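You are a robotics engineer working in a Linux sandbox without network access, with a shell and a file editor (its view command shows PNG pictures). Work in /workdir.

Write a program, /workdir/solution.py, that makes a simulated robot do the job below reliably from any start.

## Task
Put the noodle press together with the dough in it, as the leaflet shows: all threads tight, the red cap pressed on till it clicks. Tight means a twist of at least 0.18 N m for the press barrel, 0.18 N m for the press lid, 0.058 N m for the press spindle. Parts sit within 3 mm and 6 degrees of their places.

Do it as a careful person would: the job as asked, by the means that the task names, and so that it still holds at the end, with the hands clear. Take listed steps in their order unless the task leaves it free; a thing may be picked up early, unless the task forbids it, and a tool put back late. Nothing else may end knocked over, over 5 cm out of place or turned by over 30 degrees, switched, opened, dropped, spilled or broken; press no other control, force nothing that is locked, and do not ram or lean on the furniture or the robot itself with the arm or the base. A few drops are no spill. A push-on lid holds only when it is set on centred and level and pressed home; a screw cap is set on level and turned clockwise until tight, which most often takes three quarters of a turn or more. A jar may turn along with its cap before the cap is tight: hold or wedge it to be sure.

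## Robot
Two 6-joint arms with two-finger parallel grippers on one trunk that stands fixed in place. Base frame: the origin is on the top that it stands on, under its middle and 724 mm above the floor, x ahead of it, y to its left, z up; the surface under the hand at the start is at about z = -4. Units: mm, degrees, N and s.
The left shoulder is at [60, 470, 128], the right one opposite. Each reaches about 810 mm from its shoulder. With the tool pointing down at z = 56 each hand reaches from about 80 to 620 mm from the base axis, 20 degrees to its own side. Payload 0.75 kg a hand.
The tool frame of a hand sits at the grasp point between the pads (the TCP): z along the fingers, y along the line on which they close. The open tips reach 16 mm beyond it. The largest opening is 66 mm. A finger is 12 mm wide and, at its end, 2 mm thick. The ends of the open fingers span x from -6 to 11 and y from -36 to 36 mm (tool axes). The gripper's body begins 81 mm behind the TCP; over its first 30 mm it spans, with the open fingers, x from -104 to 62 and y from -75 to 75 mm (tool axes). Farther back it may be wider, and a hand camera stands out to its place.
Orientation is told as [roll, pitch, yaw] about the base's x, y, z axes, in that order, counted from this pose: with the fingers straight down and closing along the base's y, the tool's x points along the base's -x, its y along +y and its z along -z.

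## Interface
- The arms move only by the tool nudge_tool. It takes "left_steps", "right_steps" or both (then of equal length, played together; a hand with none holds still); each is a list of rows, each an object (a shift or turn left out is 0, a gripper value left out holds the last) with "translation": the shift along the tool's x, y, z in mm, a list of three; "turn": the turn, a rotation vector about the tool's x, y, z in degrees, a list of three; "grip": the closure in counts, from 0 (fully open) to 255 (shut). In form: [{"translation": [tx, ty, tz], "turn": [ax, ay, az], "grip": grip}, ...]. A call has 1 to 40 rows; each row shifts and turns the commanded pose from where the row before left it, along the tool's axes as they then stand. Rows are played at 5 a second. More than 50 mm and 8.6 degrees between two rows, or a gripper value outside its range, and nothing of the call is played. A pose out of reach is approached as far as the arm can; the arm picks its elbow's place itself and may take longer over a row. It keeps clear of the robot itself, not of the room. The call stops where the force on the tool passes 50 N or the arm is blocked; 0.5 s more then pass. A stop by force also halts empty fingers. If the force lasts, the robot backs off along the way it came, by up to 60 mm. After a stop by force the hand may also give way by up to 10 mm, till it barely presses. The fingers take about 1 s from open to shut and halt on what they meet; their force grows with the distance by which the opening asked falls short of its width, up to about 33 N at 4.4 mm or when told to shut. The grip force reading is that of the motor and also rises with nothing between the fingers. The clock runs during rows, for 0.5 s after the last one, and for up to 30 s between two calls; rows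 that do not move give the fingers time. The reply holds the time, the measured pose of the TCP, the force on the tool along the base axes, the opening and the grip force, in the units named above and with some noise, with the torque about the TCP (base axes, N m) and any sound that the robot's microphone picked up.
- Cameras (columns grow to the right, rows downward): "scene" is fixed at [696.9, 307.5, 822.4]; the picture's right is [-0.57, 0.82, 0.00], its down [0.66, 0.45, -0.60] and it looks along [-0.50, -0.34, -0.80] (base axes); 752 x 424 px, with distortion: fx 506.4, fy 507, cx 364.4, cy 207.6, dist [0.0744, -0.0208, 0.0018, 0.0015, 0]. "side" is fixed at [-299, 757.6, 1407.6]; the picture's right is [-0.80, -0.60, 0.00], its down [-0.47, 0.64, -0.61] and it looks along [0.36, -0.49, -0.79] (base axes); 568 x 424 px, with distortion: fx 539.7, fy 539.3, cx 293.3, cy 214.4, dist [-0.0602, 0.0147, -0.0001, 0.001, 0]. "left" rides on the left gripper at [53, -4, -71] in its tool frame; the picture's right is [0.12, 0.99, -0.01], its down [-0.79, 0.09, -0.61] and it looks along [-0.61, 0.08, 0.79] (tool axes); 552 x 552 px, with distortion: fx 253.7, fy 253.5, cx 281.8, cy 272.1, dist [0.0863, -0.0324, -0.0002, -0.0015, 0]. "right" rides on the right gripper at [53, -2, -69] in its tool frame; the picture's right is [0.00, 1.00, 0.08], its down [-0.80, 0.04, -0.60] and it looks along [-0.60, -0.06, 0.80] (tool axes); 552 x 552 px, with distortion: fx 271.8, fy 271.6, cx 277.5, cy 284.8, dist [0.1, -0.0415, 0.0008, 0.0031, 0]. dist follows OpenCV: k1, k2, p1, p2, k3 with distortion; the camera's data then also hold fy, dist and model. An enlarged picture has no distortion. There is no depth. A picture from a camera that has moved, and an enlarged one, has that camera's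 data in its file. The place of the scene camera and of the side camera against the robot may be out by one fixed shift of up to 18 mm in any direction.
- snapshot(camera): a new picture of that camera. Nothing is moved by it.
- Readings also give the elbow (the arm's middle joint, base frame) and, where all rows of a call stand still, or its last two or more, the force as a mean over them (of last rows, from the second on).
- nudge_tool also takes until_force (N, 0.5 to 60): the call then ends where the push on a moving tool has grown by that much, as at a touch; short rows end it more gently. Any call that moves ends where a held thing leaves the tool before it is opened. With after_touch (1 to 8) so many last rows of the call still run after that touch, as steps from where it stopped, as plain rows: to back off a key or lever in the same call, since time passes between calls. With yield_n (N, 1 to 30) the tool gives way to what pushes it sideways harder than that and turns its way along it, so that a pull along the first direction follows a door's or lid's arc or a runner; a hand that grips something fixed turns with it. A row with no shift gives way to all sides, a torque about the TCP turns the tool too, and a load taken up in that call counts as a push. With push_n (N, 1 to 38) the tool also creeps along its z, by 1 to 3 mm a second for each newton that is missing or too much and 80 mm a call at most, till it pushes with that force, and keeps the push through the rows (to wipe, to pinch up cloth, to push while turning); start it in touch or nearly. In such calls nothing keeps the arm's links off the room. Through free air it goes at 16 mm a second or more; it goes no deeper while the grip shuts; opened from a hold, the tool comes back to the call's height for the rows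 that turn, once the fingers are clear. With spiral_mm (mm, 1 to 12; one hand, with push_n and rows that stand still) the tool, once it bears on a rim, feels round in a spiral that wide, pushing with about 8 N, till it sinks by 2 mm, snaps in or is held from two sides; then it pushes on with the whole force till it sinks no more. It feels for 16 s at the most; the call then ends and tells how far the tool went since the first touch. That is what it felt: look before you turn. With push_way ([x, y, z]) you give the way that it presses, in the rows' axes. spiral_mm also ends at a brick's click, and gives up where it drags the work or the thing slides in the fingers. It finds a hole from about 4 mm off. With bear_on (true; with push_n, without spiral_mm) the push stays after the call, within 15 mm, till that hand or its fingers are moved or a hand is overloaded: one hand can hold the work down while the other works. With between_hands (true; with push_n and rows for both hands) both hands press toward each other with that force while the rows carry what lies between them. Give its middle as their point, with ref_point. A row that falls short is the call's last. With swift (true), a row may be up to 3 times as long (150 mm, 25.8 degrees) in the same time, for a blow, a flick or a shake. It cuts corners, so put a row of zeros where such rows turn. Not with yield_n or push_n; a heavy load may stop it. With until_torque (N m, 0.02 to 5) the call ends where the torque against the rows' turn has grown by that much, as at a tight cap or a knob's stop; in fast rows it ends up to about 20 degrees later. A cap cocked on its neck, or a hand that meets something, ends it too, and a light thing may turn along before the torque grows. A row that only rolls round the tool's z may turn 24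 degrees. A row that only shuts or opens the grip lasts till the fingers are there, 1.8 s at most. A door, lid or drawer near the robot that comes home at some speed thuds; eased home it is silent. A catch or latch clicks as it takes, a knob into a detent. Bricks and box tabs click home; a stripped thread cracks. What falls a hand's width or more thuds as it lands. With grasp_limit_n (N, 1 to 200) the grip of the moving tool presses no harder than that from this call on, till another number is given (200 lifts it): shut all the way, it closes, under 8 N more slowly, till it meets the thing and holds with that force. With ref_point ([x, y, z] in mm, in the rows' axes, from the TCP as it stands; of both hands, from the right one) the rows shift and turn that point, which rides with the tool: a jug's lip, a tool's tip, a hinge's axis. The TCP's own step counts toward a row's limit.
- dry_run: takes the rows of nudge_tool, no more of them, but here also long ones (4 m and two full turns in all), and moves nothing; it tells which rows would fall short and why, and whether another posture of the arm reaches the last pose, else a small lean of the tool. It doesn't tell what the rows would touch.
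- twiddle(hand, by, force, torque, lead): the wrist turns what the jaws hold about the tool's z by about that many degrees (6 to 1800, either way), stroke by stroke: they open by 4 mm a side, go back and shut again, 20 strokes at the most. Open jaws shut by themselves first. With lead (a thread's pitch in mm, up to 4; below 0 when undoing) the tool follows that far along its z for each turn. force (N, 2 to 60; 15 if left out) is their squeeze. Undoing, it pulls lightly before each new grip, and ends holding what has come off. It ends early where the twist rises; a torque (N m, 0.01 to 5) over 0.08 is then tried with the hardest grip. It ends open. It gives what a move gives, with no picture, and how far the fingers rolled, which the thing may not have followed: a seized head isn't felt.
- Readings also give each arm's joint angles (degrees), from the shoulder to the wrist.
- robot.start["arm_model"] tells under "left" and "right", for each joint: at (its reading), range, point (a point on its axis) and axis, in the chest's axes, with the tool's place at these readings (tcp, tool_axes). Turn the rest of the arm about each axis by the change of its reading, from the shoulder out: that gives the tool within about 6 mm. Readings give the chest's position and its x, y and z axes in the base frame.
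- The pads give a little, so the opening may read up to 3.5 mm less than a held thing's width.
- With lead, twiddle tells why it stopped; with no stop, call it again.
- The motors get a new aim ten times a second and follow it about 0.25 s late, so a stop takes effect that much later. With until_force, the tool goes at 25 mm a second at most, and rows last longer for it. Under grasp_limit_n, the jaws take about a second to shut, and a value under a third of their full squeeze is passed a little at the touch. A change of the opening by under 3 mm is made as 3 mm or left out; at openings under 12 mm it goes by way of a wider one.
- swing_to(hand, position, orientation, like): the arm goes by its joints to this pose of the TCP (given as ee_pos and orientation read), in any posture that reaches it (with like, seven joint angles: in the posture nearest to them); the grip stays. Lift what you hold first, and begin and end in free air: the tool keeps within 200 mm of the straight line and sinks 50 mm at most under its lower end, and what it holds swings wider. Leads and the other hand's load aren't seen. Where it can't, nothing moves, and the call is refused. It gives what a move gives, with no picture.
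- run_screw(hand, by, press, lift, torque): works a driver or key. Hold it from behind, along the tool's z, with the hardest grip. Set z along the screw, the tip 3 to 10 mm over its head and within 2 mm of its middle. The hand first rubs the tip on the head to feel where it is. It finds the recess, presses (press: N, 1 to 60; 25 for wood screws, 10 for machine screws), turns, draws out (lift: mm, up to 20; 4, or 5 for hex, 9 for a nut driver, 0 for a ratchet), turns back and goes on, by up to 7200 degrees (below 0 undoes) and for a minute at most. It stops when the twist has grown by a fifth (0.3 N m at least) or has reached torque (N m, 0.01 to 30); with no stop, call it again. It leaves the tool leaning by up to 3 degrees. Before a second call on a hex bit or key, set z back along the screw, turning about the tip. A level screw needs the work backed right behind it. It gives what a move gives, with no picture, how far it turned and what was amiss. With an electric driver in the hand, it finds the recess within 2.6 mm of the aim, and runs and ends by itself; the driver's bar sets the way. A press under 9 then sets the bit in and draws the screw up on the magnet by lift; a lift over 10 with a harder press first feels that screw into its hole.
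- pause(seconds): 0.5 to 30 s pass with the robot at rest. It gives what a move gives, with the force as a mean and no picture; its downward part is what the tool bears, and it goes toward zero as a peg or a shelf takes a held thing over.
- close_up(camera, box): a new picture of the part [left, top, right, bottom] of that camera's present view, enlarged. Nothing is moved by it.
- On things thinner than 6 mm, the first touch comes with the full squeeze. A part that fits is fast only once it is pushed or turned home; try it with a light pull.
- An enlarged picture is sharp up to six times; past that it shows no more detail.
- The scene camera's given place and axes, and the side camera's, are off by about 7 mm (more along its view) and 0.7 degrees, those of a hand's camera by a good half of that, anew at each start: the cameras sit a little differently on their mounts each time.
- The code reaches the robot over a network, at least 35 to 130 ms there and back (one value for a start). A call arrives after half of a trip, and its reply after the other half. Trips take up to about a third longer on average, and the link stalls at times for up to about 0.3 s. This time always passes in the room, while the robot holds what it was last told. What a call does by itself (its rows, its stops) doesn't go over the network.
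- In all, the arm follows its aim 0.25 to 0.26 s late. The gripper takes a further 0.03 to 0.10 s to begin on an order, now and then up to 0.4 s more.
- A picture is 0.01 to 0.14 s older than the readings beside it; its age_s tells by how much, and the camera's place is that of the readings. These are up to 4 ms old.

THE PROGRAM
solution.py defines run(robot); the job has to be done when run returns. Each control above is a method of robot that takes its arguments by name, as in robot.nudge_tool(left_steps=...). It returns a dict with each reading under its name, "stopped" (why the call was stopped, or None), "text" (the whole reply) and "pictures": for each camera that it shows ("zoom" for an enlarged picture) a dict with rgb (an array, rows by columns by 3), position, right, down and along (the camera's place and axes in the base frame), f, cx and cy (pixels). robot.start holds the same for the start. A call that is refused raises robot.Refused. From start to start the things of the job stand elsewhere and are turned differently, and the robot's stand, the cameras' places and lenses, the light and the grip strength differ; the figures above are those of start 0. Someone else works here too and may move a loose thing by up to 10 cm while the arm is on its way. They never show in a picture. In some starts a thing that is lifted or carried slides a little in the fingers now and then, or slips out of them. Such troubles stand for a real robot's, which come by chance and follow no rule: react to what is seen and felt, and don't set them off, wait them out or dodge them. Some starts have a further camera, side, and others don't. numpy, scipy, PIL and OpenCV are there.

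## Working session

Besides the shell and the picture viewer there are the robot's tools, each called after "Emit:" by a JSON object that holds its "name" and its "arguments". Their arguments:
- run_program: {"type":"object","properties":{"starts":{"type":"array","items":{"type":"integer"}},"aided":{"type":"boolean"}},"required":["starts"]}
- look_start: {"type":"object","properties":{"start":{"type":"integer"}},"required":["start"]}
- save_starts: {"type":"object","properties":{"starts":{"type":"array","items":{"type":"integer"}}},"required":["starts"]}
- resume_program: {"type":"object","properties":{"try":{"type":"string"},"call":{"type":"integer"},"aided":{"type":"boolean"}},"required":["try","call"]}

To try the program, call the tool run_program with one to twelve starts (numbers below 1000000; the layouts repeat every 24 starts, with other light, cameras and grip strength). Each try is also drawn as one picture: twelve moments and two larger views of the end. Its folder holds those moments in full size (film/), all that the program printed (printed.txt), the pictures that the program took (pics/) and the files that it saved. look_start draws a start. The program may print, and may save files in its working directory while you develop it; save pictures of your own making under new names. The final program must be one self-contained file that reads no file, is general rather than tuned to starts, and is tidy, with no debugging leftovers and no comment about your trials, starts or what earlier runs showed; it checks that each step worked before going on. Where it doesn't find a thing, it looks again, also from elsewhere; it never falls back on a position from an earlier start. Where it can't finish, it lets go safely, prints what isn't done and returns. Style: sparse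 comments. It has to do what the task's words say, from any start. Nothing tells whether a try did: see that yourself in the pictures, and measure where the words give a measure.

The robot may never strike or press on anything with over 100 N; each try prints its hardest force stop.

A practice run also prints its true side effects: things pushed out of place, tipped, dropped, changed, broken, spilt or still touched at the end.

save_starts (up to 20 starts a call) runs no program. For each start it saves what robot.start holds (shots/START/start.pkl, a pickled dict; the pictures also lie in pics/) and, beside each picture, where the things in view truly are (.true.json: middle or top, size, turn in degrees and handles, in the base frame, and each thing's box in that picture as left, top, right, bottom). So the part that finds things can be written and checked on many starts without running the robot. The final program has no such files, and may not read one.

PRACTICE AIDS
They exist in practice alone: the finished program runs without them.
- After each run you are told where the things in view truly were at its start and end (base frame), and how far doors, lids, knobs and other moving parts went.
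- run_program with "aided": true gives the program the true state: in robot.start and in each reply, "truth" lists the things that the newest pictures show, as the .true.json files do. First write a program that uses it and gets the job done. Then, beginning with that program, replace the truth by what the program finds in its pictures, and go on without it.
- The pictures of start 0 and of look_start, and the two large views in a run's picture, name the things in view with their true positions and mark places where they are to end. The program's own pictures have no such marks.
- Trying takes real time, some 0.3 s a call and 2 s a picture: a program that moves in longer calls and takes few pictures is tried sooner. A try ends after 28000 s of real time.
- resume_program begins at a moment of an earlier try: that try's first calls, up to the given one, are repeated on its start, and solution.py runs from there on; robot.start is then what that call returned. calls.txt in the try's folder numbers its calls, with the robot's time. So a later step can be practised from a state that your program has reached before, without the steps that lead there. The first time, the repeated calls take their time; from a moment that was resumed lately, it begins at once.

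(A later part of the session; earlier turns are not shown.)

View /workdir/runs/024_start64/film.png

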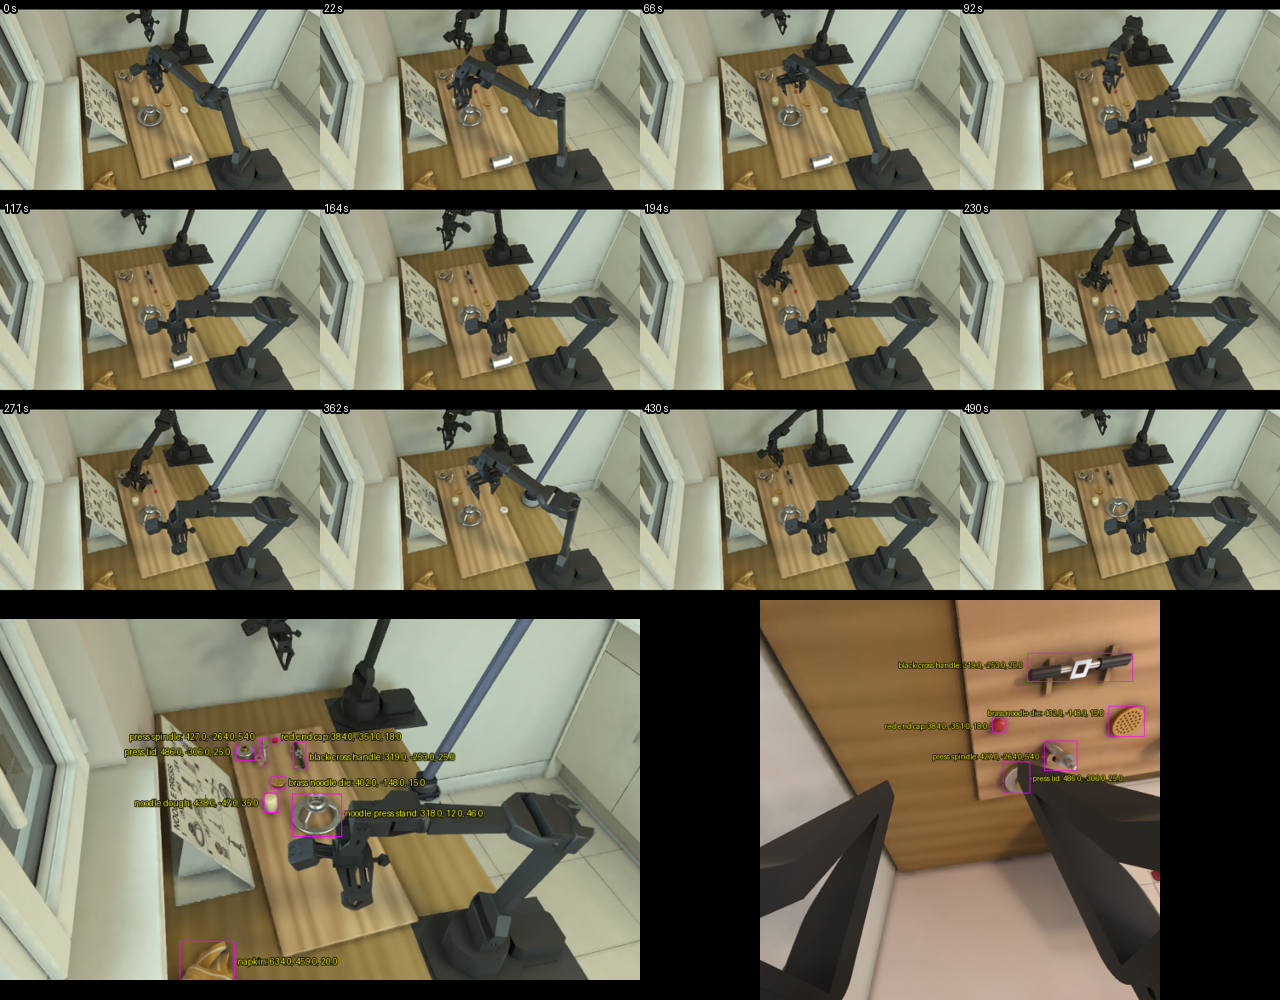

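```bash
cd /workdir && ls && wc -l src/*.py && cat build.sh
```

```text
bak
build.sh
pics
runs
shots
solution.py
src
start0
tools
v
    87 src/a_base.py
   147 src/b_shapes.py
    25 src/c_parts.py
   186 src/d_fit.py
   229 src/e_arm.py
    95 src/f_calib.py
   187 src/g_world.py
   145 src/h_sight.py
   127 src/i_seek.py
   114 src/j_hands.py
   130 src/k_plan.py
   164 src/l_press.py
    86 src/m_job.py
    44 src/x0.py
    44 src/x1.py
    20 src/x10.py
    26 src/x11.py
    21 src/x2.py
    57 src/x3.py
    24 src/x4.py
    17 src/x5.py
    28 src/x6.py
    19 src/x7.py
    30 src/x8.py
    20 src/x9.py
   113 src/x_dev.py
     0 src/xx.py
  2185 total
#!/bin/bash
# build.sh [experiment] : with an argument, appends the dev instrumentation and the experiment
cd /workdir; if [ -n "$1" ]; then cat src/[a-w]_*.py src/x_dev.py src/$1.py > solution.py; else cat src/[a-w]_*.py > solution.py; fi; python -c "compile(open('solution.py').read(),'s','exec')"
```

```bash
cd /workdir && cat src/a_base.py src/b_shapes.py src/c_parts.py
```

```text
import collections
import itertools
import math

import cv2
import numpy as np
from scipy.spatial.transform import Rotation

X, Y, Z = np.eye(3)
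DOWN = np.diag([-1.0, 1.0, -1.0])


# ---------------------------------------------------------------- frames

def unit(v):
    return v / np.maximum(np.linalg.norm(v, axis=-1, keepdims=True), 1e-12)


def length(v):
    return float(np.linalg.norm(v))


def apart(a, b):
    """The distance between points as seen from above."""
    return np.linalg.norm((np.asarray(a) - b)[..., :2], axis=-1)


def best_of(marked):
    return max(marked, key=lambda entry: entry[0])


def rot(vector):
    return cv2.Rodrigues(np.asarray(vector, float))[0]


def rotvec(matrix):
    return Rotation.from_matrix(matrix[:3, :3]).as_rotvec()


def frame(axes=None, at=(0, 0, 0)):
    m = np.eye(4)
    if axes is not None:
        m[:3, :3] = axes[:3, :3]
    m[:3, 3] = at
    return m


def shift(x=0.0, y=0.0, z=0.0):
    return frame(at=(x, y, z))


def turn(axis, degrees):
    return frame(rot(np.asarray(axis) * math.radians(degrees)))


def inv(m):
    return frame(m[:3, :3].T, -m[:3, :3].T @ m[:3, 3])


def carry(m, points):
    return np.asarray(points, float) @ m[:3, :3].T + m[:3, 3]


def moved(m, twist):
    """The frame shifted by twist[:3] and turned about its own origin by twist[3:]."""
    return frame(rot(twist[3:6]) @ m[:3, :3], m[:3, 3] + twist[:3])


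def difference(a, b):
    return np.r_[a[:3, 3] - b[:3, 3], rotvec(a[:3, :3] @ b[:3, :3].T)]


def angle_between(a, b):
    return math.degrees(math.atan2(length(np.cross(a, b)), float(np.dot(a, b))))


def heading(v):
    return math.degrees(math.atan2(v[1], v[0]))


def wrapped(degrees, period=360.0):
    return (degrees + period / 2) % period - period / 2


def swing(a, b):
    """The least rotation that takes direction a to direction b."""
    return turn(unit(np.cross(a, b)), angle_between(a, b))


# ---------------------------------------------------------------- shapes

class Lathe:
    """A solid of revolution, given to within rough mm by an anticlockwise outline of (radius, height)."""

    def __init__(self, outline, place=None, smooth=(), rough=0.1):
        self.a, self.rough = np.array(outline, float), rough
        self.d = np.roll(self.a, -1, axis=0) - self.a
        self.normal = unit(self.d[:, ::-1] * [1, -1])
        self.corner_normal = unit(self.normal + np.roll(self.normal, 1, axis=0))
        self.creases = [i for i, (r, _) in enumerate(self.a) if r > 0 and i not in smooth]
        self.place = np.eye(4) if place is None else place

    def edges(self, eye, step):
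        """Points, tangents, outward normals and outline positions of creases and silhouettes."""
        spot, phi, normal, upright = [], [], [], []
        far, toward = math.hypot(eye[0], eye[1]), math.atan2(eye[1], eye[0])
        for i, (r, z) in enumerate(self.a):
            count = int(np.clip(2 * math.pi * r / step, 12, 120)) if r > 0 else 0
            ring = (np.arange(count) + 0.37 * i) * 2 * math.pi / max(count, 1)
            if i not in self.creases:
                facing = np.c_[far * np.cos(ring - toward) - r, 0 * ring + eye[2] - z] @ self.normal[[i - 1, i]].T
                ring = ring[facing.prod(axis=1) < 0]
            spot += [i] * len(ring)
            phi += list(ring)
            normal += [self.corner_normal[i]] * len(ring)
            upright += [False] * len(ring)
        for i, (a, d, n) in enumerate(zip(self.a, self.d, self.normal)):
            reach = n[0] * a[0] + n[1] * (a[1] - eye[2])
            if n[0] > 0.05 and abs(reach) < n[0] * far:
                count = max(1, round(length(d) / step))
                for side in (-1, 1):
                    spot += list(i + (np.arange(count) + 0.5) / count)
                    phi += [toward + side * math.acos(reach / (n[0] * far))] * count
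                    normal += [n] * count
                    upright += [True] * count
        spot, phi = np.array(spot, float), np.array(phi)
        out = np.c_[np.cos(phi), np.sin(phi), 0 * phi]
        along = spun(unit(self.d[spot.astype(int)]), out)
        tangents = np.where(np.array(upright)[:, None], along, np.cross(Z, out))
        return spun(self.outline_at(spot), out), tangents, spun(np.array(normal), out), spot

    def outline_at(self, spot):
        return self.a[spot.astype(int)] + self.d[spot.astype(int)] * (spot % 1)[:, None]

    def on_outline(self, r, z):
        r, z = r - self.a[:, 0], z - self.a[:, 1]
        along = (r * self.d[:, 0] + z * self.d[:, 1]) / (self.d ** 2).sum(1)
        return (along >= 0) & (along <= 1) & (abs(r * self.normal[:, 0] + z * self.normal[:, 1]) < 0.01)

    def hides(self, points, eye):
        (x, y, z), (dx, dy, dz) = points.T[:, :, None], (eye - points).T[:, :, None]
        nr, nz = self.normal.T
        rest = (self.normal * self.a).sum(1) - nz * z
        a = nr ** 2 * (dx * dx + dy * dy) - (nz * dz) ** 2 + 1e-9
        b = nr ** 2 * (x * dx + y * dy) + rest * nz * dz
        root = np.sqrt(np.maximum(b * b - a * (nr ** 2 * (x * x + y * y) - rest ** 2), 0))
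        t = np.array([-b - root, -b + root]) / a
        hit = (t > 0) & (t < 1) & self.on_outline(np.hypot(x + t * dx, y + t * dy), z + t * dz)
        return hit.any(axis=(0, 2))


class Square(Lathe):
    """Like a Lathe, but of square section; the outline gives half the width."""

    FACES = np.array([X, Y, -X, -Y])

    def edges(self, eye, step):
        rows = []
        for out in self.FACES:
            side = np.cross(Z, out)
            for i in self.creases:
                (r, z), (nr, nz) = self.a[i], self.corner_normal[i]
                for u in np.linspace(-0.8, 0.8, max(3, round(2 * r / step))):
                    rows.append((r * (out + u * side) + z * Z, side, nr * out + nz * Z, i))
            for i, (a, d, n) in enumerate(zip(self.a, self.d, self.normal)):
                if a[0] > 0 and abs(n[0]) > 0.9:
                    for u in np.linspace(0.1, 0.9, max(3, round(length(d) / step))):
                        r, z = a + u * d
                        rows.append((r * (out + side) + z * Z, Z, n[0] * (out + side), i + u))
        return tuple(np.array(column, float) for column in zip(*rows))

    def hides(self, points, eye):
        (x, y, z), (dx, dy, dz) = points.T[:, :, None], (eye - points).T[:, :, None]
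        nr, nz = self.normal.T
        r, dr = np.array([x, y, -x, -y]), np.array([dx, dy, -dx, -dy])
        t = ((self.normal * self.a).sum(1) - nr * r - nz * z) / (nr * dr + nz * dz + 1e-9)
        wide = np.maximum(abs(x + t * dx), abs(y + t * dy))
        return ((t > 0) & (t < 1) & self.on_outline(wide, z + t * dz)).any(axis=(0, 2))


class Fingers:
    """The outline of both fingers as the hand's own camera sees it, in the tool frame."""

    CORNERS = np.array([[16.27, 18.98, -24], [8.49, 1.68, 15.09], [8.56, 0.01, 15.04],
                        [-1.19, -0.11, 14.79], [-22.61, 5.85, -44]])
    place, rough = np.eye(4), 0.1

    def __init__(self, gap):
        self.sides = [(self.CORNERS + Y * gap / 2) * [1, side, 1] for side in (-1, 1)]

    def edges(self, eye, step):
        rows = [(a + u * (b - a), unit(b - a), Z, 0)
                for side in self.sides for a, b, count in zip(side, side[1:], (24, 2, 12, 24))
                for u in np.linspace(0, 1, count + 2)[1:-1]]
        return tuple(np.array(column, float) for column in zip(*rows))

    def hides(self, points, eye):
        return np.zeros(len(points), bool)

    def cover(self, view, tool):
        for side in self.sides:
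            p = view.project(carry(tool, side))
            p[[0, 4]] = p[[1, 3]] + 12000 * unit(p[[0, 4]] - p[[1, 3]])
            cv2.fillPoly(view.free, [np.int32(p)], 0)
            cv2.polylines(view.free, [np.int32(p)], False, 0, 7)


def spun(rz, out):
    return out * rz[:, :1] + Z * rz[:, 1:]


class Body:
    """A shape, which is a list of solids, at a pose and a scale."""

    def __init__(self, solids, pose, scale):
        self.solids, self.pose, self.scale = solids, pose, scale

    def local(self, solid, points):
        return carry(inv(solid.place), carry(inv(self.pose), points) / self.scale)

    def hides(self, points, eye):
        return np.any([s.hides(self.local(s, points), self.local(s, eye)) for s in self.solids], axis=0)

    def edges(self, eye, step):
        """Points and tangents of the edges that can be seen from eye."""
        found = []
        for k, solid in enumerate(self.solids):
            points, tangents, normals, spot = solid.edges(self.local(solid, eye), step)
            axes = (self.pose @ solid.place)[:3, :3].T
            points = carry(self.pose, carry(solid.place, points) * self.scale)
            found.append((points, tangents @ axes, normals @ axes, spot + 100 * k))
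        points, tangents, normals, spot = map(np.concatenate, zip(*found))
        seen = ~self.hides(points + 0.08 * normals, eye)
        return points[seen], tangents[seen], spot[seen]


# ---------------------------------------------------------------- the press's shapes, at full scale

STAND = [Lathe([(54, 0), (70, 0), (72, 3.3), (72, 10), (70.05, 13.1), (53.95, 13.1), (51.95, 10.4), (51.95, 3.3)],
               smooth=(0, 1)),
         Lathe([(19, 54.3), (35.9, 54.3), (35.9, 62), (26.3, 62), (26.3, 72), (25.2, 74), (23.7, 72.7), (23.7, 70),
                (19, 70)], smooth=(4, 7))]
DIE = [Lathe([(0, 0), (22, 0), (22.9, 0.9), (22.9, 9.1), (22.05, 10), (0, 10)], smooth=(1,))]
BARREL = [Lathe([(28.1, 0), (30.5, 0), (30.5, 15), (28.5, 17.1), (27, 17.1), (27, 82.8), (26.9, 94.3), (26.1, 95),
                 (24.7, 95), (23.6, 94), (23.6, 12.1), (27.1, 12.1), (27.1, 1)])]
DOUGH = [Lathe([(0, 0), (13.5, 0.1), (17.5, 2.1), (19.4, 6.2), (19.7, 25), (19.5, 43.5), (17.7, 47.8), (14, 49.9),
                (0, 50)], smooth=range(9), rough=0.9)]
PISTON = [Lathe([(0, 0), (21.9, 0), (22.9, 1), (22.9, 10.9), (21.9, 12), (7, 12), (7, 24.9), (6, 26), (0, 26)],
                smooth=(1,))]
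LID = [Lathe([(27.2, 0), (31, 0), (31, 15.9), (29, 18), (13, 18), (12.9, 29.9), (7.8, 30), (6.5, 28.8), (6.5, 12),
              (27.2, 12)], smooth=(8,))]
SPINDLE = [Lathe([(0, 0), (5.4, 0), (6, 0.6), (6, 55), (10.72, 55), (10.72, 67.1), (0, 67.1)], smooth=(1,)),
           Lathe([(0, 80.6), (2.96, 80.6), (2.96, 90.2), (2, 91.3), (0, 91.3)], smooth=(1,)),
           Square([(0, 67.25), (4.27, 67.25), (4.27, 80.45), (0, 80.45)])]
HANDLE = [Square([(5.35, -7), (10.4, -7), (10.4, 7), (5.35, 7)], shift(z=7))] + [
    Lathe([(0, 10.4), (4.1, 10.4), (4.1, 26), (6.7, 26), (6.7, 64), (4.8, 66), (0, 66)], shift(z=7) @ turn(Y, way))
    for way in (90, -90)]
CAP = [Lathe([(0, 0), (9.85, 0), (9.85, 10.7), (6.5, 14.6), (3.5, 15.8), (0, 16)], smooth=(3, 4), rough=0.2)]
BOARD = np.array([170.0, 410.0, 12.0])  # half its depth, half its length, its thickness
```

```bash
cd /workdir && cat src/d_fit.py src/e_arm.py
```

```text
# ---------------------------------------------------------------- fitting shapes to edges

class View:
    """A picture without distortion, with the camera's pose and a mask of what the fingers leave free."""

    def __init__(self, rgb, f, centre, pose, free=None):
        self.rgb, self.f, self.centre, self.pose = rgb, f, np.array(centre, float), pose
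        self.free = np.ones(rgb.shape[:2], np.uint8) if free is None else free
        self.log = np.log(rgb.astype(np.float32) + 25)
        self.blurs = {}

    @property
    def eye(self):
        return self.pose[:3, 3]

    def project(self, points):
        p = (np.asarray(points, float) - self.eye) @ self.pose[:3, :3]
        return p[..., :2] / np.maximum(p[..., 2:], 1e-3) * self.f + self.centre

    def rays(self, pixels):
        p = (np.asarray(pixels, float) - self.centre) / self.f
        return np.concatenate([p, np.ones_like(p[..., :1])], axis=-1) @ self.pose[:3, :3].T

    def on_level(self, pixels, z):
        rays = self.rays(pixels)
        return self.eye + rays * (z - self.eye[2]) / np.minimum(rays[..., 2:], -1e-3)

    def shows(self, points):
        return lookup(self.free, self.project(points)) > 0

    def pixel_size(self, point):
        return float((point - self.eye) @ self.pose[:3, 2]) / self.f

    def blurred(self, sigma):
        if sigma not in self.blurs:
            self.blurs[sigma] = cv2.GaussianBlur(self.log, (0, 0), sigma)
        return self.blurs[sigma]

    def slants(self, sigma):
        """At each pixel, the doubled angle of the edge there as a vector, short where the edge is faint."""
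        if -sigma not in self.blurs:
            dy, dx = np.gradient(self.blurred(0.7 * sigma), axis=(0, 1))
            power = (dx * dx + dy * dy).sum(2, keepdims=True) + (0.04 / sigma) ** 2
            field = np.dstack([(dx * dx - dy * dy).sum(2), (2 * dx * dy).sum(2)]) / power
            self.blurs[-sigma] = cv2.GaussianBlur(field, (0, 0), 0.7 * sigma) * self.free[..., None]
        return self.blurs[-sigma]

    def normals(self, points, tangents):
        return unit(self.project(points + 0.01 * tangents) - self.project(points))[:, ::-1] * [1, -1]

    def likeness(self, points, normals, sigma):
        """From -1 to 1, how well the edges at these points agree with the given normals."""
        nx, ny = normals.T
        found = lookup(self.slants(sigma), self.project(points))
        return (found * np.c_[nx * nx - ny * ny, 2 * nx * ny]).sum(-1).mean(-1)

    def crossings(self, pixels, normals, reach, most=8):
        """Offsets and strengths of the sharp edges met along each normal."""
        pitch = max(1, round(reach / 14))
        offsets = np.arange(-math.ceil(reach / pitch) - 3, math.ceil(reach / pitch) + 4) * pitch
        line = pixels[:, None] + offsets[:, None] * normals[:, None]
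        image, aside = self.blurred(0.6 * pitch), normals[:, None, ::-1] * [pitch, -pitch]
        profile = np.mean([cv2.remap(image, np.float32(line + k * aside), None, cv2.INTER_LINEAR,
                                     borderMode=cv2.BORDER_REPLICATE) for k in (-3, -1.5, 0, 1.5, 3)], axis=0)
        slope = np.gradient(profile, axis=1)
        tint = slope - slope.mean(axis=2, keepdims=True)
        slope = np.sqrt((slope ** 2 + 3 * tint ** 2).mean(axis=2))
        sharp = slope - cv2.erode(slope, np.ones((1, 7), np.uint8))
        left, mid, right = slope[:, :-2], slope[:, 1:-1], slope[:, 2:]
        peak = (mid > left) & (mid >= right) & (lookup(self.free, line[:, 1:-1]) > 0)
        strength = peak * sharp[:, 1:-1] ** 2 / (sharp[:, 1:-1] ** 2 + 0.018 ** 2)
        at = offsets[1:-1] + peak * pitch * (right - left) / np.maximum(2 * (2 * mid - left - right), 1e-9)
        best = np.argsort(-strength, axis=1)[:, :most]
        return np.take_along_axis(at, best, 1), np.take_along_axis(strength, best, 1)


def lookup(image, pixels):
    u, v = np.moveaxis(np.rint(np.clip(pixels, -1, 1e5)).astype(int), -1, 0)
    inside = (u >= 0) & (v >= 0) & (u < image.shape[1]) & (v < image.shape[0])
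    return image[v * inside, u * inside] * inside.reshape(inside.shape + (1,) * (image.ndim - 2))


def outline(view, body, others=(), spacing=6.0):
    """The body's unhidden edge points, with their pixels and their normals in the picture."""
    step = max(0.8, spacing * abs(view.pixel_size(body.pose[:3, 3])))
    points, tangents, spot = body.edges(view.eye, step)
    seen = view.shows(points)
    for other in others:
        seen[seen] = ~other.hides(points[seen] + 0.3 * unit(view.eye - points[seen]), view.eye)
    return points[seen], view.project(points[seen]), view.normals(points[seen], tangents[seen]), spot[seen]


def agreement(view, bodies, shifts, sigma, others=(), most=120):
    """How well the bodies' outline agrees with the view's edges, for each of many shifts."""
    points, _, normals, _ = map(np.concatenate, zip(*[outline(view, body, [*bodies[:k], *bodies[k + 1:], *others])
                                                      for k, body in enumerate(bodies)]))
    if len(points) < 10:
        return np.zeros(len(shifts))
    some = np.linspace(0, len(points) - 1, min(most, len(points))).astype(int)
    return view.likeness(points[some] + shifts[:, None], normals[some], sigma)


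def likeliest(view, guesses, shifts, others=()):
    """The guess, a list of bodies, that agrees best with the view when moved by one of the evenly spaced shifts."""
    pitch = length(shifts[1] - shifts[0]) / abs(view.pixel_size(guesses[0][-1].pose[:3, 3]))
    sigma = np.clip(round(1.6 * pitch) / 2, 1, 8)
    marks = np.array([agreement(view, bodies, shifts, sigma, others) for bodies in guesses])
    which, where = np.unravel_index(np.argmax(marks), marks.shape)
    return [Body(body.solids, shift(*shifts[where]) @ body.pose, body.scale) for body in guesses[which]]


def level_grid(reach, pitch):
    steps = np.arange(-math.ceil(reach / pitch), math.ceil(reach / pitch) + 1) * pitch
    return np.stack(np.meshgrid(steps, steps, [0.0]), -1).reshape(-1, 3)


class Fit:
    """Finds the x, within spread of zero, for which the bodies place(x) lie best on the views' edges."""

    def __init__(self, views, place, spread, others=(), rounds=(1, 0.5, 0.2, 0.05), paired=False):
        self.views, self.place, self.others, self.paired = views, place, list(others), paired
        self.spread = np.array(spread, float)
        self.u = np.zeros(len(spread))
        self.support, self.count = 0.0, 0
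        self.random = np.random.default_rng(0)
        for share in rounds:
            self.improve(share)
        self.x = self.u * self.spread
        self.bodies = place(self.x)
        self.pose = self.bodies[0].pose

    def measure(self, share):
        bodies = self.place(self.u * self.spread)
        nudged = [self.place((self.u + 1e-3 * e) * self.spread) for e in np.eye(len(self.u))]
        for k, body in enumerate(bodies):
            for view in [self.views[k]] if self.paired else self.views:
                points, pixels, normals, _ = outline(view, body, bodies[:k] + bodies[k + 1:] + self.others)
                if len(points) < 5:
                    continue
                local = carry(inv(body.pose), points) / body.scale
                slope = np.array([((view.project(carry(b[k].pose, local * b[k].scale)) - pixels) * normals).sum(1)
                                  for b in nudged]).T * 1e3
                wobble = share * math.sqrt((slope ** 2).sum(1).mean())
                blur = max(0.7, 0.2 * wobble, body.solids[0].rough / view.pixel_size(points.mean(0)))
                at, strength = view.crossings(pixels, normals, min(max(2.5 * wobble + 3, 3 * blur), 60))
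                yield slope / blur, at / blur, strength

    def improve(self, share):
        found = list(self.measure(share))
        if not found:
            self.support, self.count = 0.0, 0
            return
        slope, at, strength = map(np.concatenate, zip(*found))
        size = len(self.u)
        trust = min(0.5, 80 / len(at))

        def match(steps, width):
            return strength * np.exp(-0.5 * ((at - (steps @ slope.T)[..., None]) / width) ** 2)

        def merit(steps, width):
            return trust * match(steps, width).max(2).sum(1) - 0.25 * ((self.u + steps) ** 2).sum(1)

        steps = self.random.normal(0, share, (150 if share > 0.1 else 5, size))
        steps = np.vstack([np.zeros(size), steps[np.argsort(-merit(steps, 2.0))[:11]]])
        for width in (2.0, 2.0, 1.6, 1.3, 1.0, 1.0, 1.0):
            weights = match(steps, width)
            weights /= weights.sum(2, keepdims=True) + 0.25
            total = weights.sum(2)
            stiffness = trust * (slope.T * total[:, None]) @ slope
            pull = trust * (weights * at).sum(2) @ slope - 0.5 * self.u
            steps = np.linalg.solve(stiffness + 0.5 * np.eye(size), pull[..., None])[..., 0]
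        best = int(np.argmax(merit(steps, 1.0)))
        self.u = self.u + steps[best]
        self.support, self.count = float(match(steps[best:best + 1], 1.5).max(2).mean()), len(at)
        self.covariance = np.linalg.inv(stiffness[best] + 0.01 * np.eye(size)) * np.outer(self.spread, self.spread)


def fit_rigid(views, bodies, centre, spread, others=()):
    """Fit the bodies as one, shifting them along and turning them about the axes of centre."""
    def motion(x):
        return centre @ moved(np.eye(4), x) @ inv(centre)

    return Fit(views, lambda x: [Body(b.solids, motion(x) @ b.pose, b.scale) for b in bodies], spread, others,
               rounds=(1, 0.6, 0.3, 0.12, 0.05))


# ---------------------------------------------------------------- arms

LINKS = np.array([[0, 0, 0], [0, 0, 0], [59.55, 0, 300], [0, 0, 200], [0, 0, 100], [0, 0, 199.72]])
JOINT_AXES = (Z, Y, Y, Z, Y, Z)
JOINT_LOW = np.radians([-170, -23, 26, -130, 14, -171])
JOINT_HIGH = np.radians([170, 66, 165, 130, 123, 171])
USUAL_JOINTS = np.radians([0, 20, 70, 0, 90, 0])
# Prior spread of joint offsets, joint gains, sag per N m, base shift and camera mount.
ERROR_SPREAD = np.r_[np.radians([2, 1, 1, 4, 2.5, 1.5]), [0.003] * 6, np.radians([0.03, 0.1]),
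                     [1.5] * 3, [0.4, 0.3, 0.6], np.radians([0.1] * 3)]
GIVE = np.radians([0, 0.165, 0.14, 0.5, 0.5, 0])
WIDEST = 66.0


class Trouble(Exception):
    """A step did not go as planned."""


class Kinematics:
    """One arm's chain, as its motors read it and, with the estimated errors, as it truly stands."""

    def __init__(self, shoulder):
        self.shoulder = shoulder
        self.errors = np.zeros(len(ERROR_SPREAD))

    def forward(self, q):
        axes, at, lines = np.eye(3), self.shoulder, []
        for link, axis, angle in zip(LINKS, JOINT_AXES, q):
            at = at + axes @ link
            axes = axes @ rot(axis * angle)
            lines.append((axes @ axis, at))
        return frame(axes, at), *np.swapaxes(lines, 0, 1)

    def inverse(self, pose, roll=0.0):
        wrist = pose[:3, 3] - LINKS[5, 2] * pose[:3, 2] - self.shoulder
        upper, fore, far = length(LINKS[2]), 300.0, length(wrist)
        crook = math.atan2(LINKS[2, 0], LINKS[2, 2])
        bend = math.acos(max(-1.0, min(1.0, (far ** 2 - upper ** 2 - fore ** 2) / (2 * upper * fore))))
        lean = math.acos(wrist[2] / far) - math.atan2(fore * math.sin(bend), upper + fore * math.cos(bend))
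        waist = math.atan2(wrist[1], wrist[0])
        m = (rot(Z * waist) @ rot(Y * (lean + bend))).T @ pose[:3, :3]
        return np.array([waist, lean - crook, bend + crook, math.atan2(m[1, 2], m[0, 2]),
                         math.acos(np.clip(m[2, 2], -1, 1)),
                         roll + wrapped(math.atan2(m[2, 1], -m[2, 0]) - roll, 2 * math.pi)])

    def jacobian(self, q, point):
        _, axes, origins = self.forward(q)
        return np.hstack([np.cross(axes, point - origins), axes]).T

    def gravity(self, q, load=0.0):
        pose, axes, o = self.forward(q)
        centres = np.array([0.3 * o[1] + 0.7 * o[2], (o[2] + o[3]) / 2, (o[3] + o[4]) / 2,
                            carry(pose, [-8, 0, -116]), o[5]])
        weights = 0.00981 * np.array([0.8, 0.32, 0.41, 0.72, load]) * (np.arange(1, 6) >= np.arange(6)[:, None])
        lever = weights @ centres - weights.sum(1)[:, None] * o
        return lever[:, 0] * axes[:, 1] - lever[:, 1] * axes[:, 0]

    def error_terms(self, q, load):
        return np.hstack([np.eye(6), np.diag(q - USUAL_JOINTS), np.diag(self.gravity(q, load) - 4)[:, 1:3]])

    def true_pose(self, q, load=0.0):
        return shift(*self.errors[14:17]) @ self.forward(q + self.error_terms(q, load) @ self.errors[:14])[0]

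    def true_inverse(self, pose, roll=0.0, load=0.0):
        q = self.inverse(shift(*-self.errors[14:17]) @ pose, roll)
        return q - self.error_terms(q - self.errors[:6], load) @ self.errors[:14]

    def lag(self, q, load):
        """How far the joints' aims have to lead them: against gravity, and either way against friction."""
        torque = self.gravity(q, load)
        return -GIVE * torque, np.radians([0.27, 0.12 + 0.075 * abs(torque[1]), 0.42, 0.07, 0.05, 0.25])


def within_limits(q, margin=0.0):
    return bool(np.all(q > JOINT_LOW + math.radians(margin)) and np.all(q < JOINT_HIGH - math.radians(margin)))


def dense(stops):
    return np.vstack([stops[0]] + [np.linspace(a, b, 2 + int((abs(b - a) * [20, 20, 20, 8, 8, 6]).max()))[1:]
                                   for a, b in zip(stops, stops[1:])])


def row(step):
    return {"translation": step[:3, 3].tolist(), "turn": np.degrees(rotvec(step)).tolist()}


class Arm(Kinematics):
    def __init__(self, robot, name):
        start, model = robot.start, robot.start["arm_model"][name]
        chest = frame(np.array(start["chest axes"]).T, start["chest position"])
        super().__init__(np.round(chest[:3, 3]) + model["point"][1])
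        self.robot, self.name, self.side = robot, name, np.sign(self.shoulder[1])
        self.lens = start["pictures"].get(name) or robot.snapshot(camera=name)["pictures"][name]
        tool = chest @ frame(np.array(model["tool_axes"]).T, model["tcp"])
        self.given_mount = inv(frame(rot(rotvec(tool)), tool[:3, 3])) @ camera_pose(self.lens)
        self.mount = self.given_mount
        self.load, self.held = 0.0, None
        self.read(start)
        self.forget_aim()

    def read(self, reply):
        self.reply = reply
        self.gap = reply[self.name + "_finger_gap"]
        axes = Rotation.from_euler("xyz", reply[self.name + "_orientation"], degrees=True).as_matrix() @ DOWN
        pose = frame(axes, reply[self.name + "_ee_pos"])
        q = np.radians(np.delete(reply[self.name + "_joint angles"], 2))
        q[[0, 3, 5]] *= -self.side
        weight = np.repeat([1 / 0.08, 1 / 0.0007], 3)
        self.q = q + np.linalg.lstsq(np.vstack([self.jacobian(q, pose[:3, 3]) * weight[:, None], np.eye(6) / 0.0005]),
                                     np.r_[difference(pose, self.forward(q)[0]) * weight, np.zeros(6)], rcond=None)[0]
        return reply

    @property
    def tool(self):
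        return self.true_pose(self.q, self.load)

    @property
    def camera(self):
        return self.tool @ moved(self.mount, self.errors[17:])

    def joints_for(self, pose, roll=None):
        return self.true_inverse(pose, self.q[5] if roll is None else roll, self.load)

    def play(self, rows, **options):
        self.read(self.robot.nudge_tool(**{self.name + "_steps": rows}, **options))
        if self.reply["stopped"] or "push_n" in options:
            self.forget_aim()
        return self.reply

    def forget_aim(self):
        self.aim, self.unsure = self.q + self.lag(self.q, self.load)[0], True

    def steer(self, aims, still=1, **options):
        """Play rows through these joint aims."""
        poses = [self.forward(q)[0] for q in [self.aim, *aims]]
        rows = [row(inv(a) @ b) for a, b in zip(poses, poses[1:])] + [{}] * still
        self.aim = aims[-1]
        for first in range(0, len(rows), 40):
            if self.play(rows[first:first + 40], **options)["stopped"]:
                raise Trouble(f"the {self.name} arm was stopped: {self.reply['stopped']}")

    def follow(self, path, speed=30.0, free=True):
        """Follow a path of joint readings, at most speed mm a row, easing in and out."""
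        path = dense([self.q, *path])
        poses = [self.forward(q)[0] for q in path]
        steps = np.array([difference(b, a) for a, b in zip(poses, poses[1:])])
        cost = np.maximum(np.linalg.norm(steps[:, :3], axis=1) / speed, np.linalg.norm(steps[:, 3:], axis=1) / 0.125)
        cost = np.r_[0, np.cumsum(cost + 1e-6)]
        pace = np.convolve(np.ones(math.ceil(cost[-1])), np.ones(3 if cost[-1] * speed > 12 else 2))
        marks = np.cumsum(pace) / pace.sum() * cost[-1]
        aims, last = [], self.q
        sag, friction = self.lag(last, self.load)
        way = np.clip((self.aim - last - sag) / friction, -1, 1)
        for q in np.array([np.interp(marks, cost, joint) for joint in path.T]).T:
            sag, friction = self.lag(q, self.load)
            way, last = np.clip(way + 6 * (q - last) / friction, -1, 1), q
            aims.append(q + sag + 0.95 * way * friction)
        self.steer(aims)
        if free:
            self.learn_aim(poses[-1])

    def learn_aim(self, expected):
        """The commanded pose cannot be read, so it is tracked by where free moves end."""
        miss = difference(self.forward(self.q)[0], expected)
        self.unsure |= length(miss[:3]) > 5 or length(miss[3:]) > 0.025
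        miss *= 1 if self.unsure else np.repeat([0.4, 0.15], 3)
        self.aim, self.unsure = self.inverse(moved(self.forward(self.aim)[0], miss), self.aim[5]), False

    def line(self, start, goal, roll):
        step = difference(goal, start)
        path = []
        for share in np.linspace(0, 1, 2 + int(length(step[:3]) / 12 + length(step[3:]) / 0.1))[1:]:
            path.append(self.joints_for(moved(start, share * step), roll))
            roll = path[-1][5]
        return path

    def glide(self, goal, speed=12.0, free=True):
        self.follow(self.line(self.tool, goal, self.q[5]), speed, free)

    def miss(self, goal, point):
        return difference(goal @ shift(*point), self.tool @ shift(*point))

    def settle(self, goal, point, across, height, tries=6):
        """Come down to the goal. The joints stick on short moves, so a miss is mended by a new approach."""
        for attempt in range(tries):
            if attempt:
                self.glide(shift(z=9) @ goal, 6, free=False)
            self.glide(goal, 6 if attempt else 10)
            miss, slack = self.miss(goal, point), 1 + 0.12 * attempt
            if length(miss[:2]) < across * slack and abs(miss[2]) < height * slack and length(miss[3:]) < 0.02:
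                return True
        return False

    def bear(self, force):
        """Press straight down from where the tool stands, with about this force."""
        torque = -force / 1000 * self.jacobian(self.q, self.forward(self.q)[0][:3, 3])[2]
        sag, friction = self.lag(self.q, self.load)
        aim = self.q + sag + GIVE * torque + 0.6 * friction * np.clip(torque, -1, 1)
        self.steer(list(np.linspace(self.aim, np.r_[aim[:5], self.aim[5]], 2 + int(force / 5))[1:]), still=0)

    def set_gap(self, gap, force=200):
        grip = int(np.clip(round(255 * (1 - gap / WIDEST)), 0, 255))
        self.play([{"grip": grip}, {}, {}], grasp_limit_n=force)

    def snap_round(self, points):
        lens, p = self.lens, carry(inv(self.camera), points)
        p = np.clip(p[:, :2] / np.maximum(p[:, 2:], 5), -1.15, 1.15)
        r = np.minimum((p ** 2).sum(1, keepdims=True), 1.3)
        p = p * (1 + lens["dist"][0] * r + lens["dist"][1] * r * r) * lens["f"] + [lens["cx"], lens["cy"]]
        p /= len(lens["rgb"])
        side = np.clip(np.ptp(p, axis=0).max(), 0.2, 1)
        return self.snap(*np.clip((p.min(0) + p.max(0) - side) / 2, 0, 1 - side), side)

    def snap(self, left, top, side):
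        """An enlarged picture of a square, given in shares of the hand camera's view."""
        left, top, side = (int(share * len(self.lens["rgb"])) for share in (left, top, side))
        box = [left, top, left + side, top + side]
        picture = self.robot.close_up(camera=self.name, box=box)["pictures"]["zoom"]
        self.q = self.inverse(camera_pose(picture) @ inv(self.given_mount), self.q[5])
        view = View(picture["rgb"], picture["f"], (picture["cx"], picture["cy"]), self.camera)
        Fingers(self.gap).cover(view, self.tool)
        return view


def camera_pose(picture):
    axes = np.array([picture["right"], picture["down"], picture["along"]]).T
    return frame(rot(rotvec(axes)), picture["position"])
```

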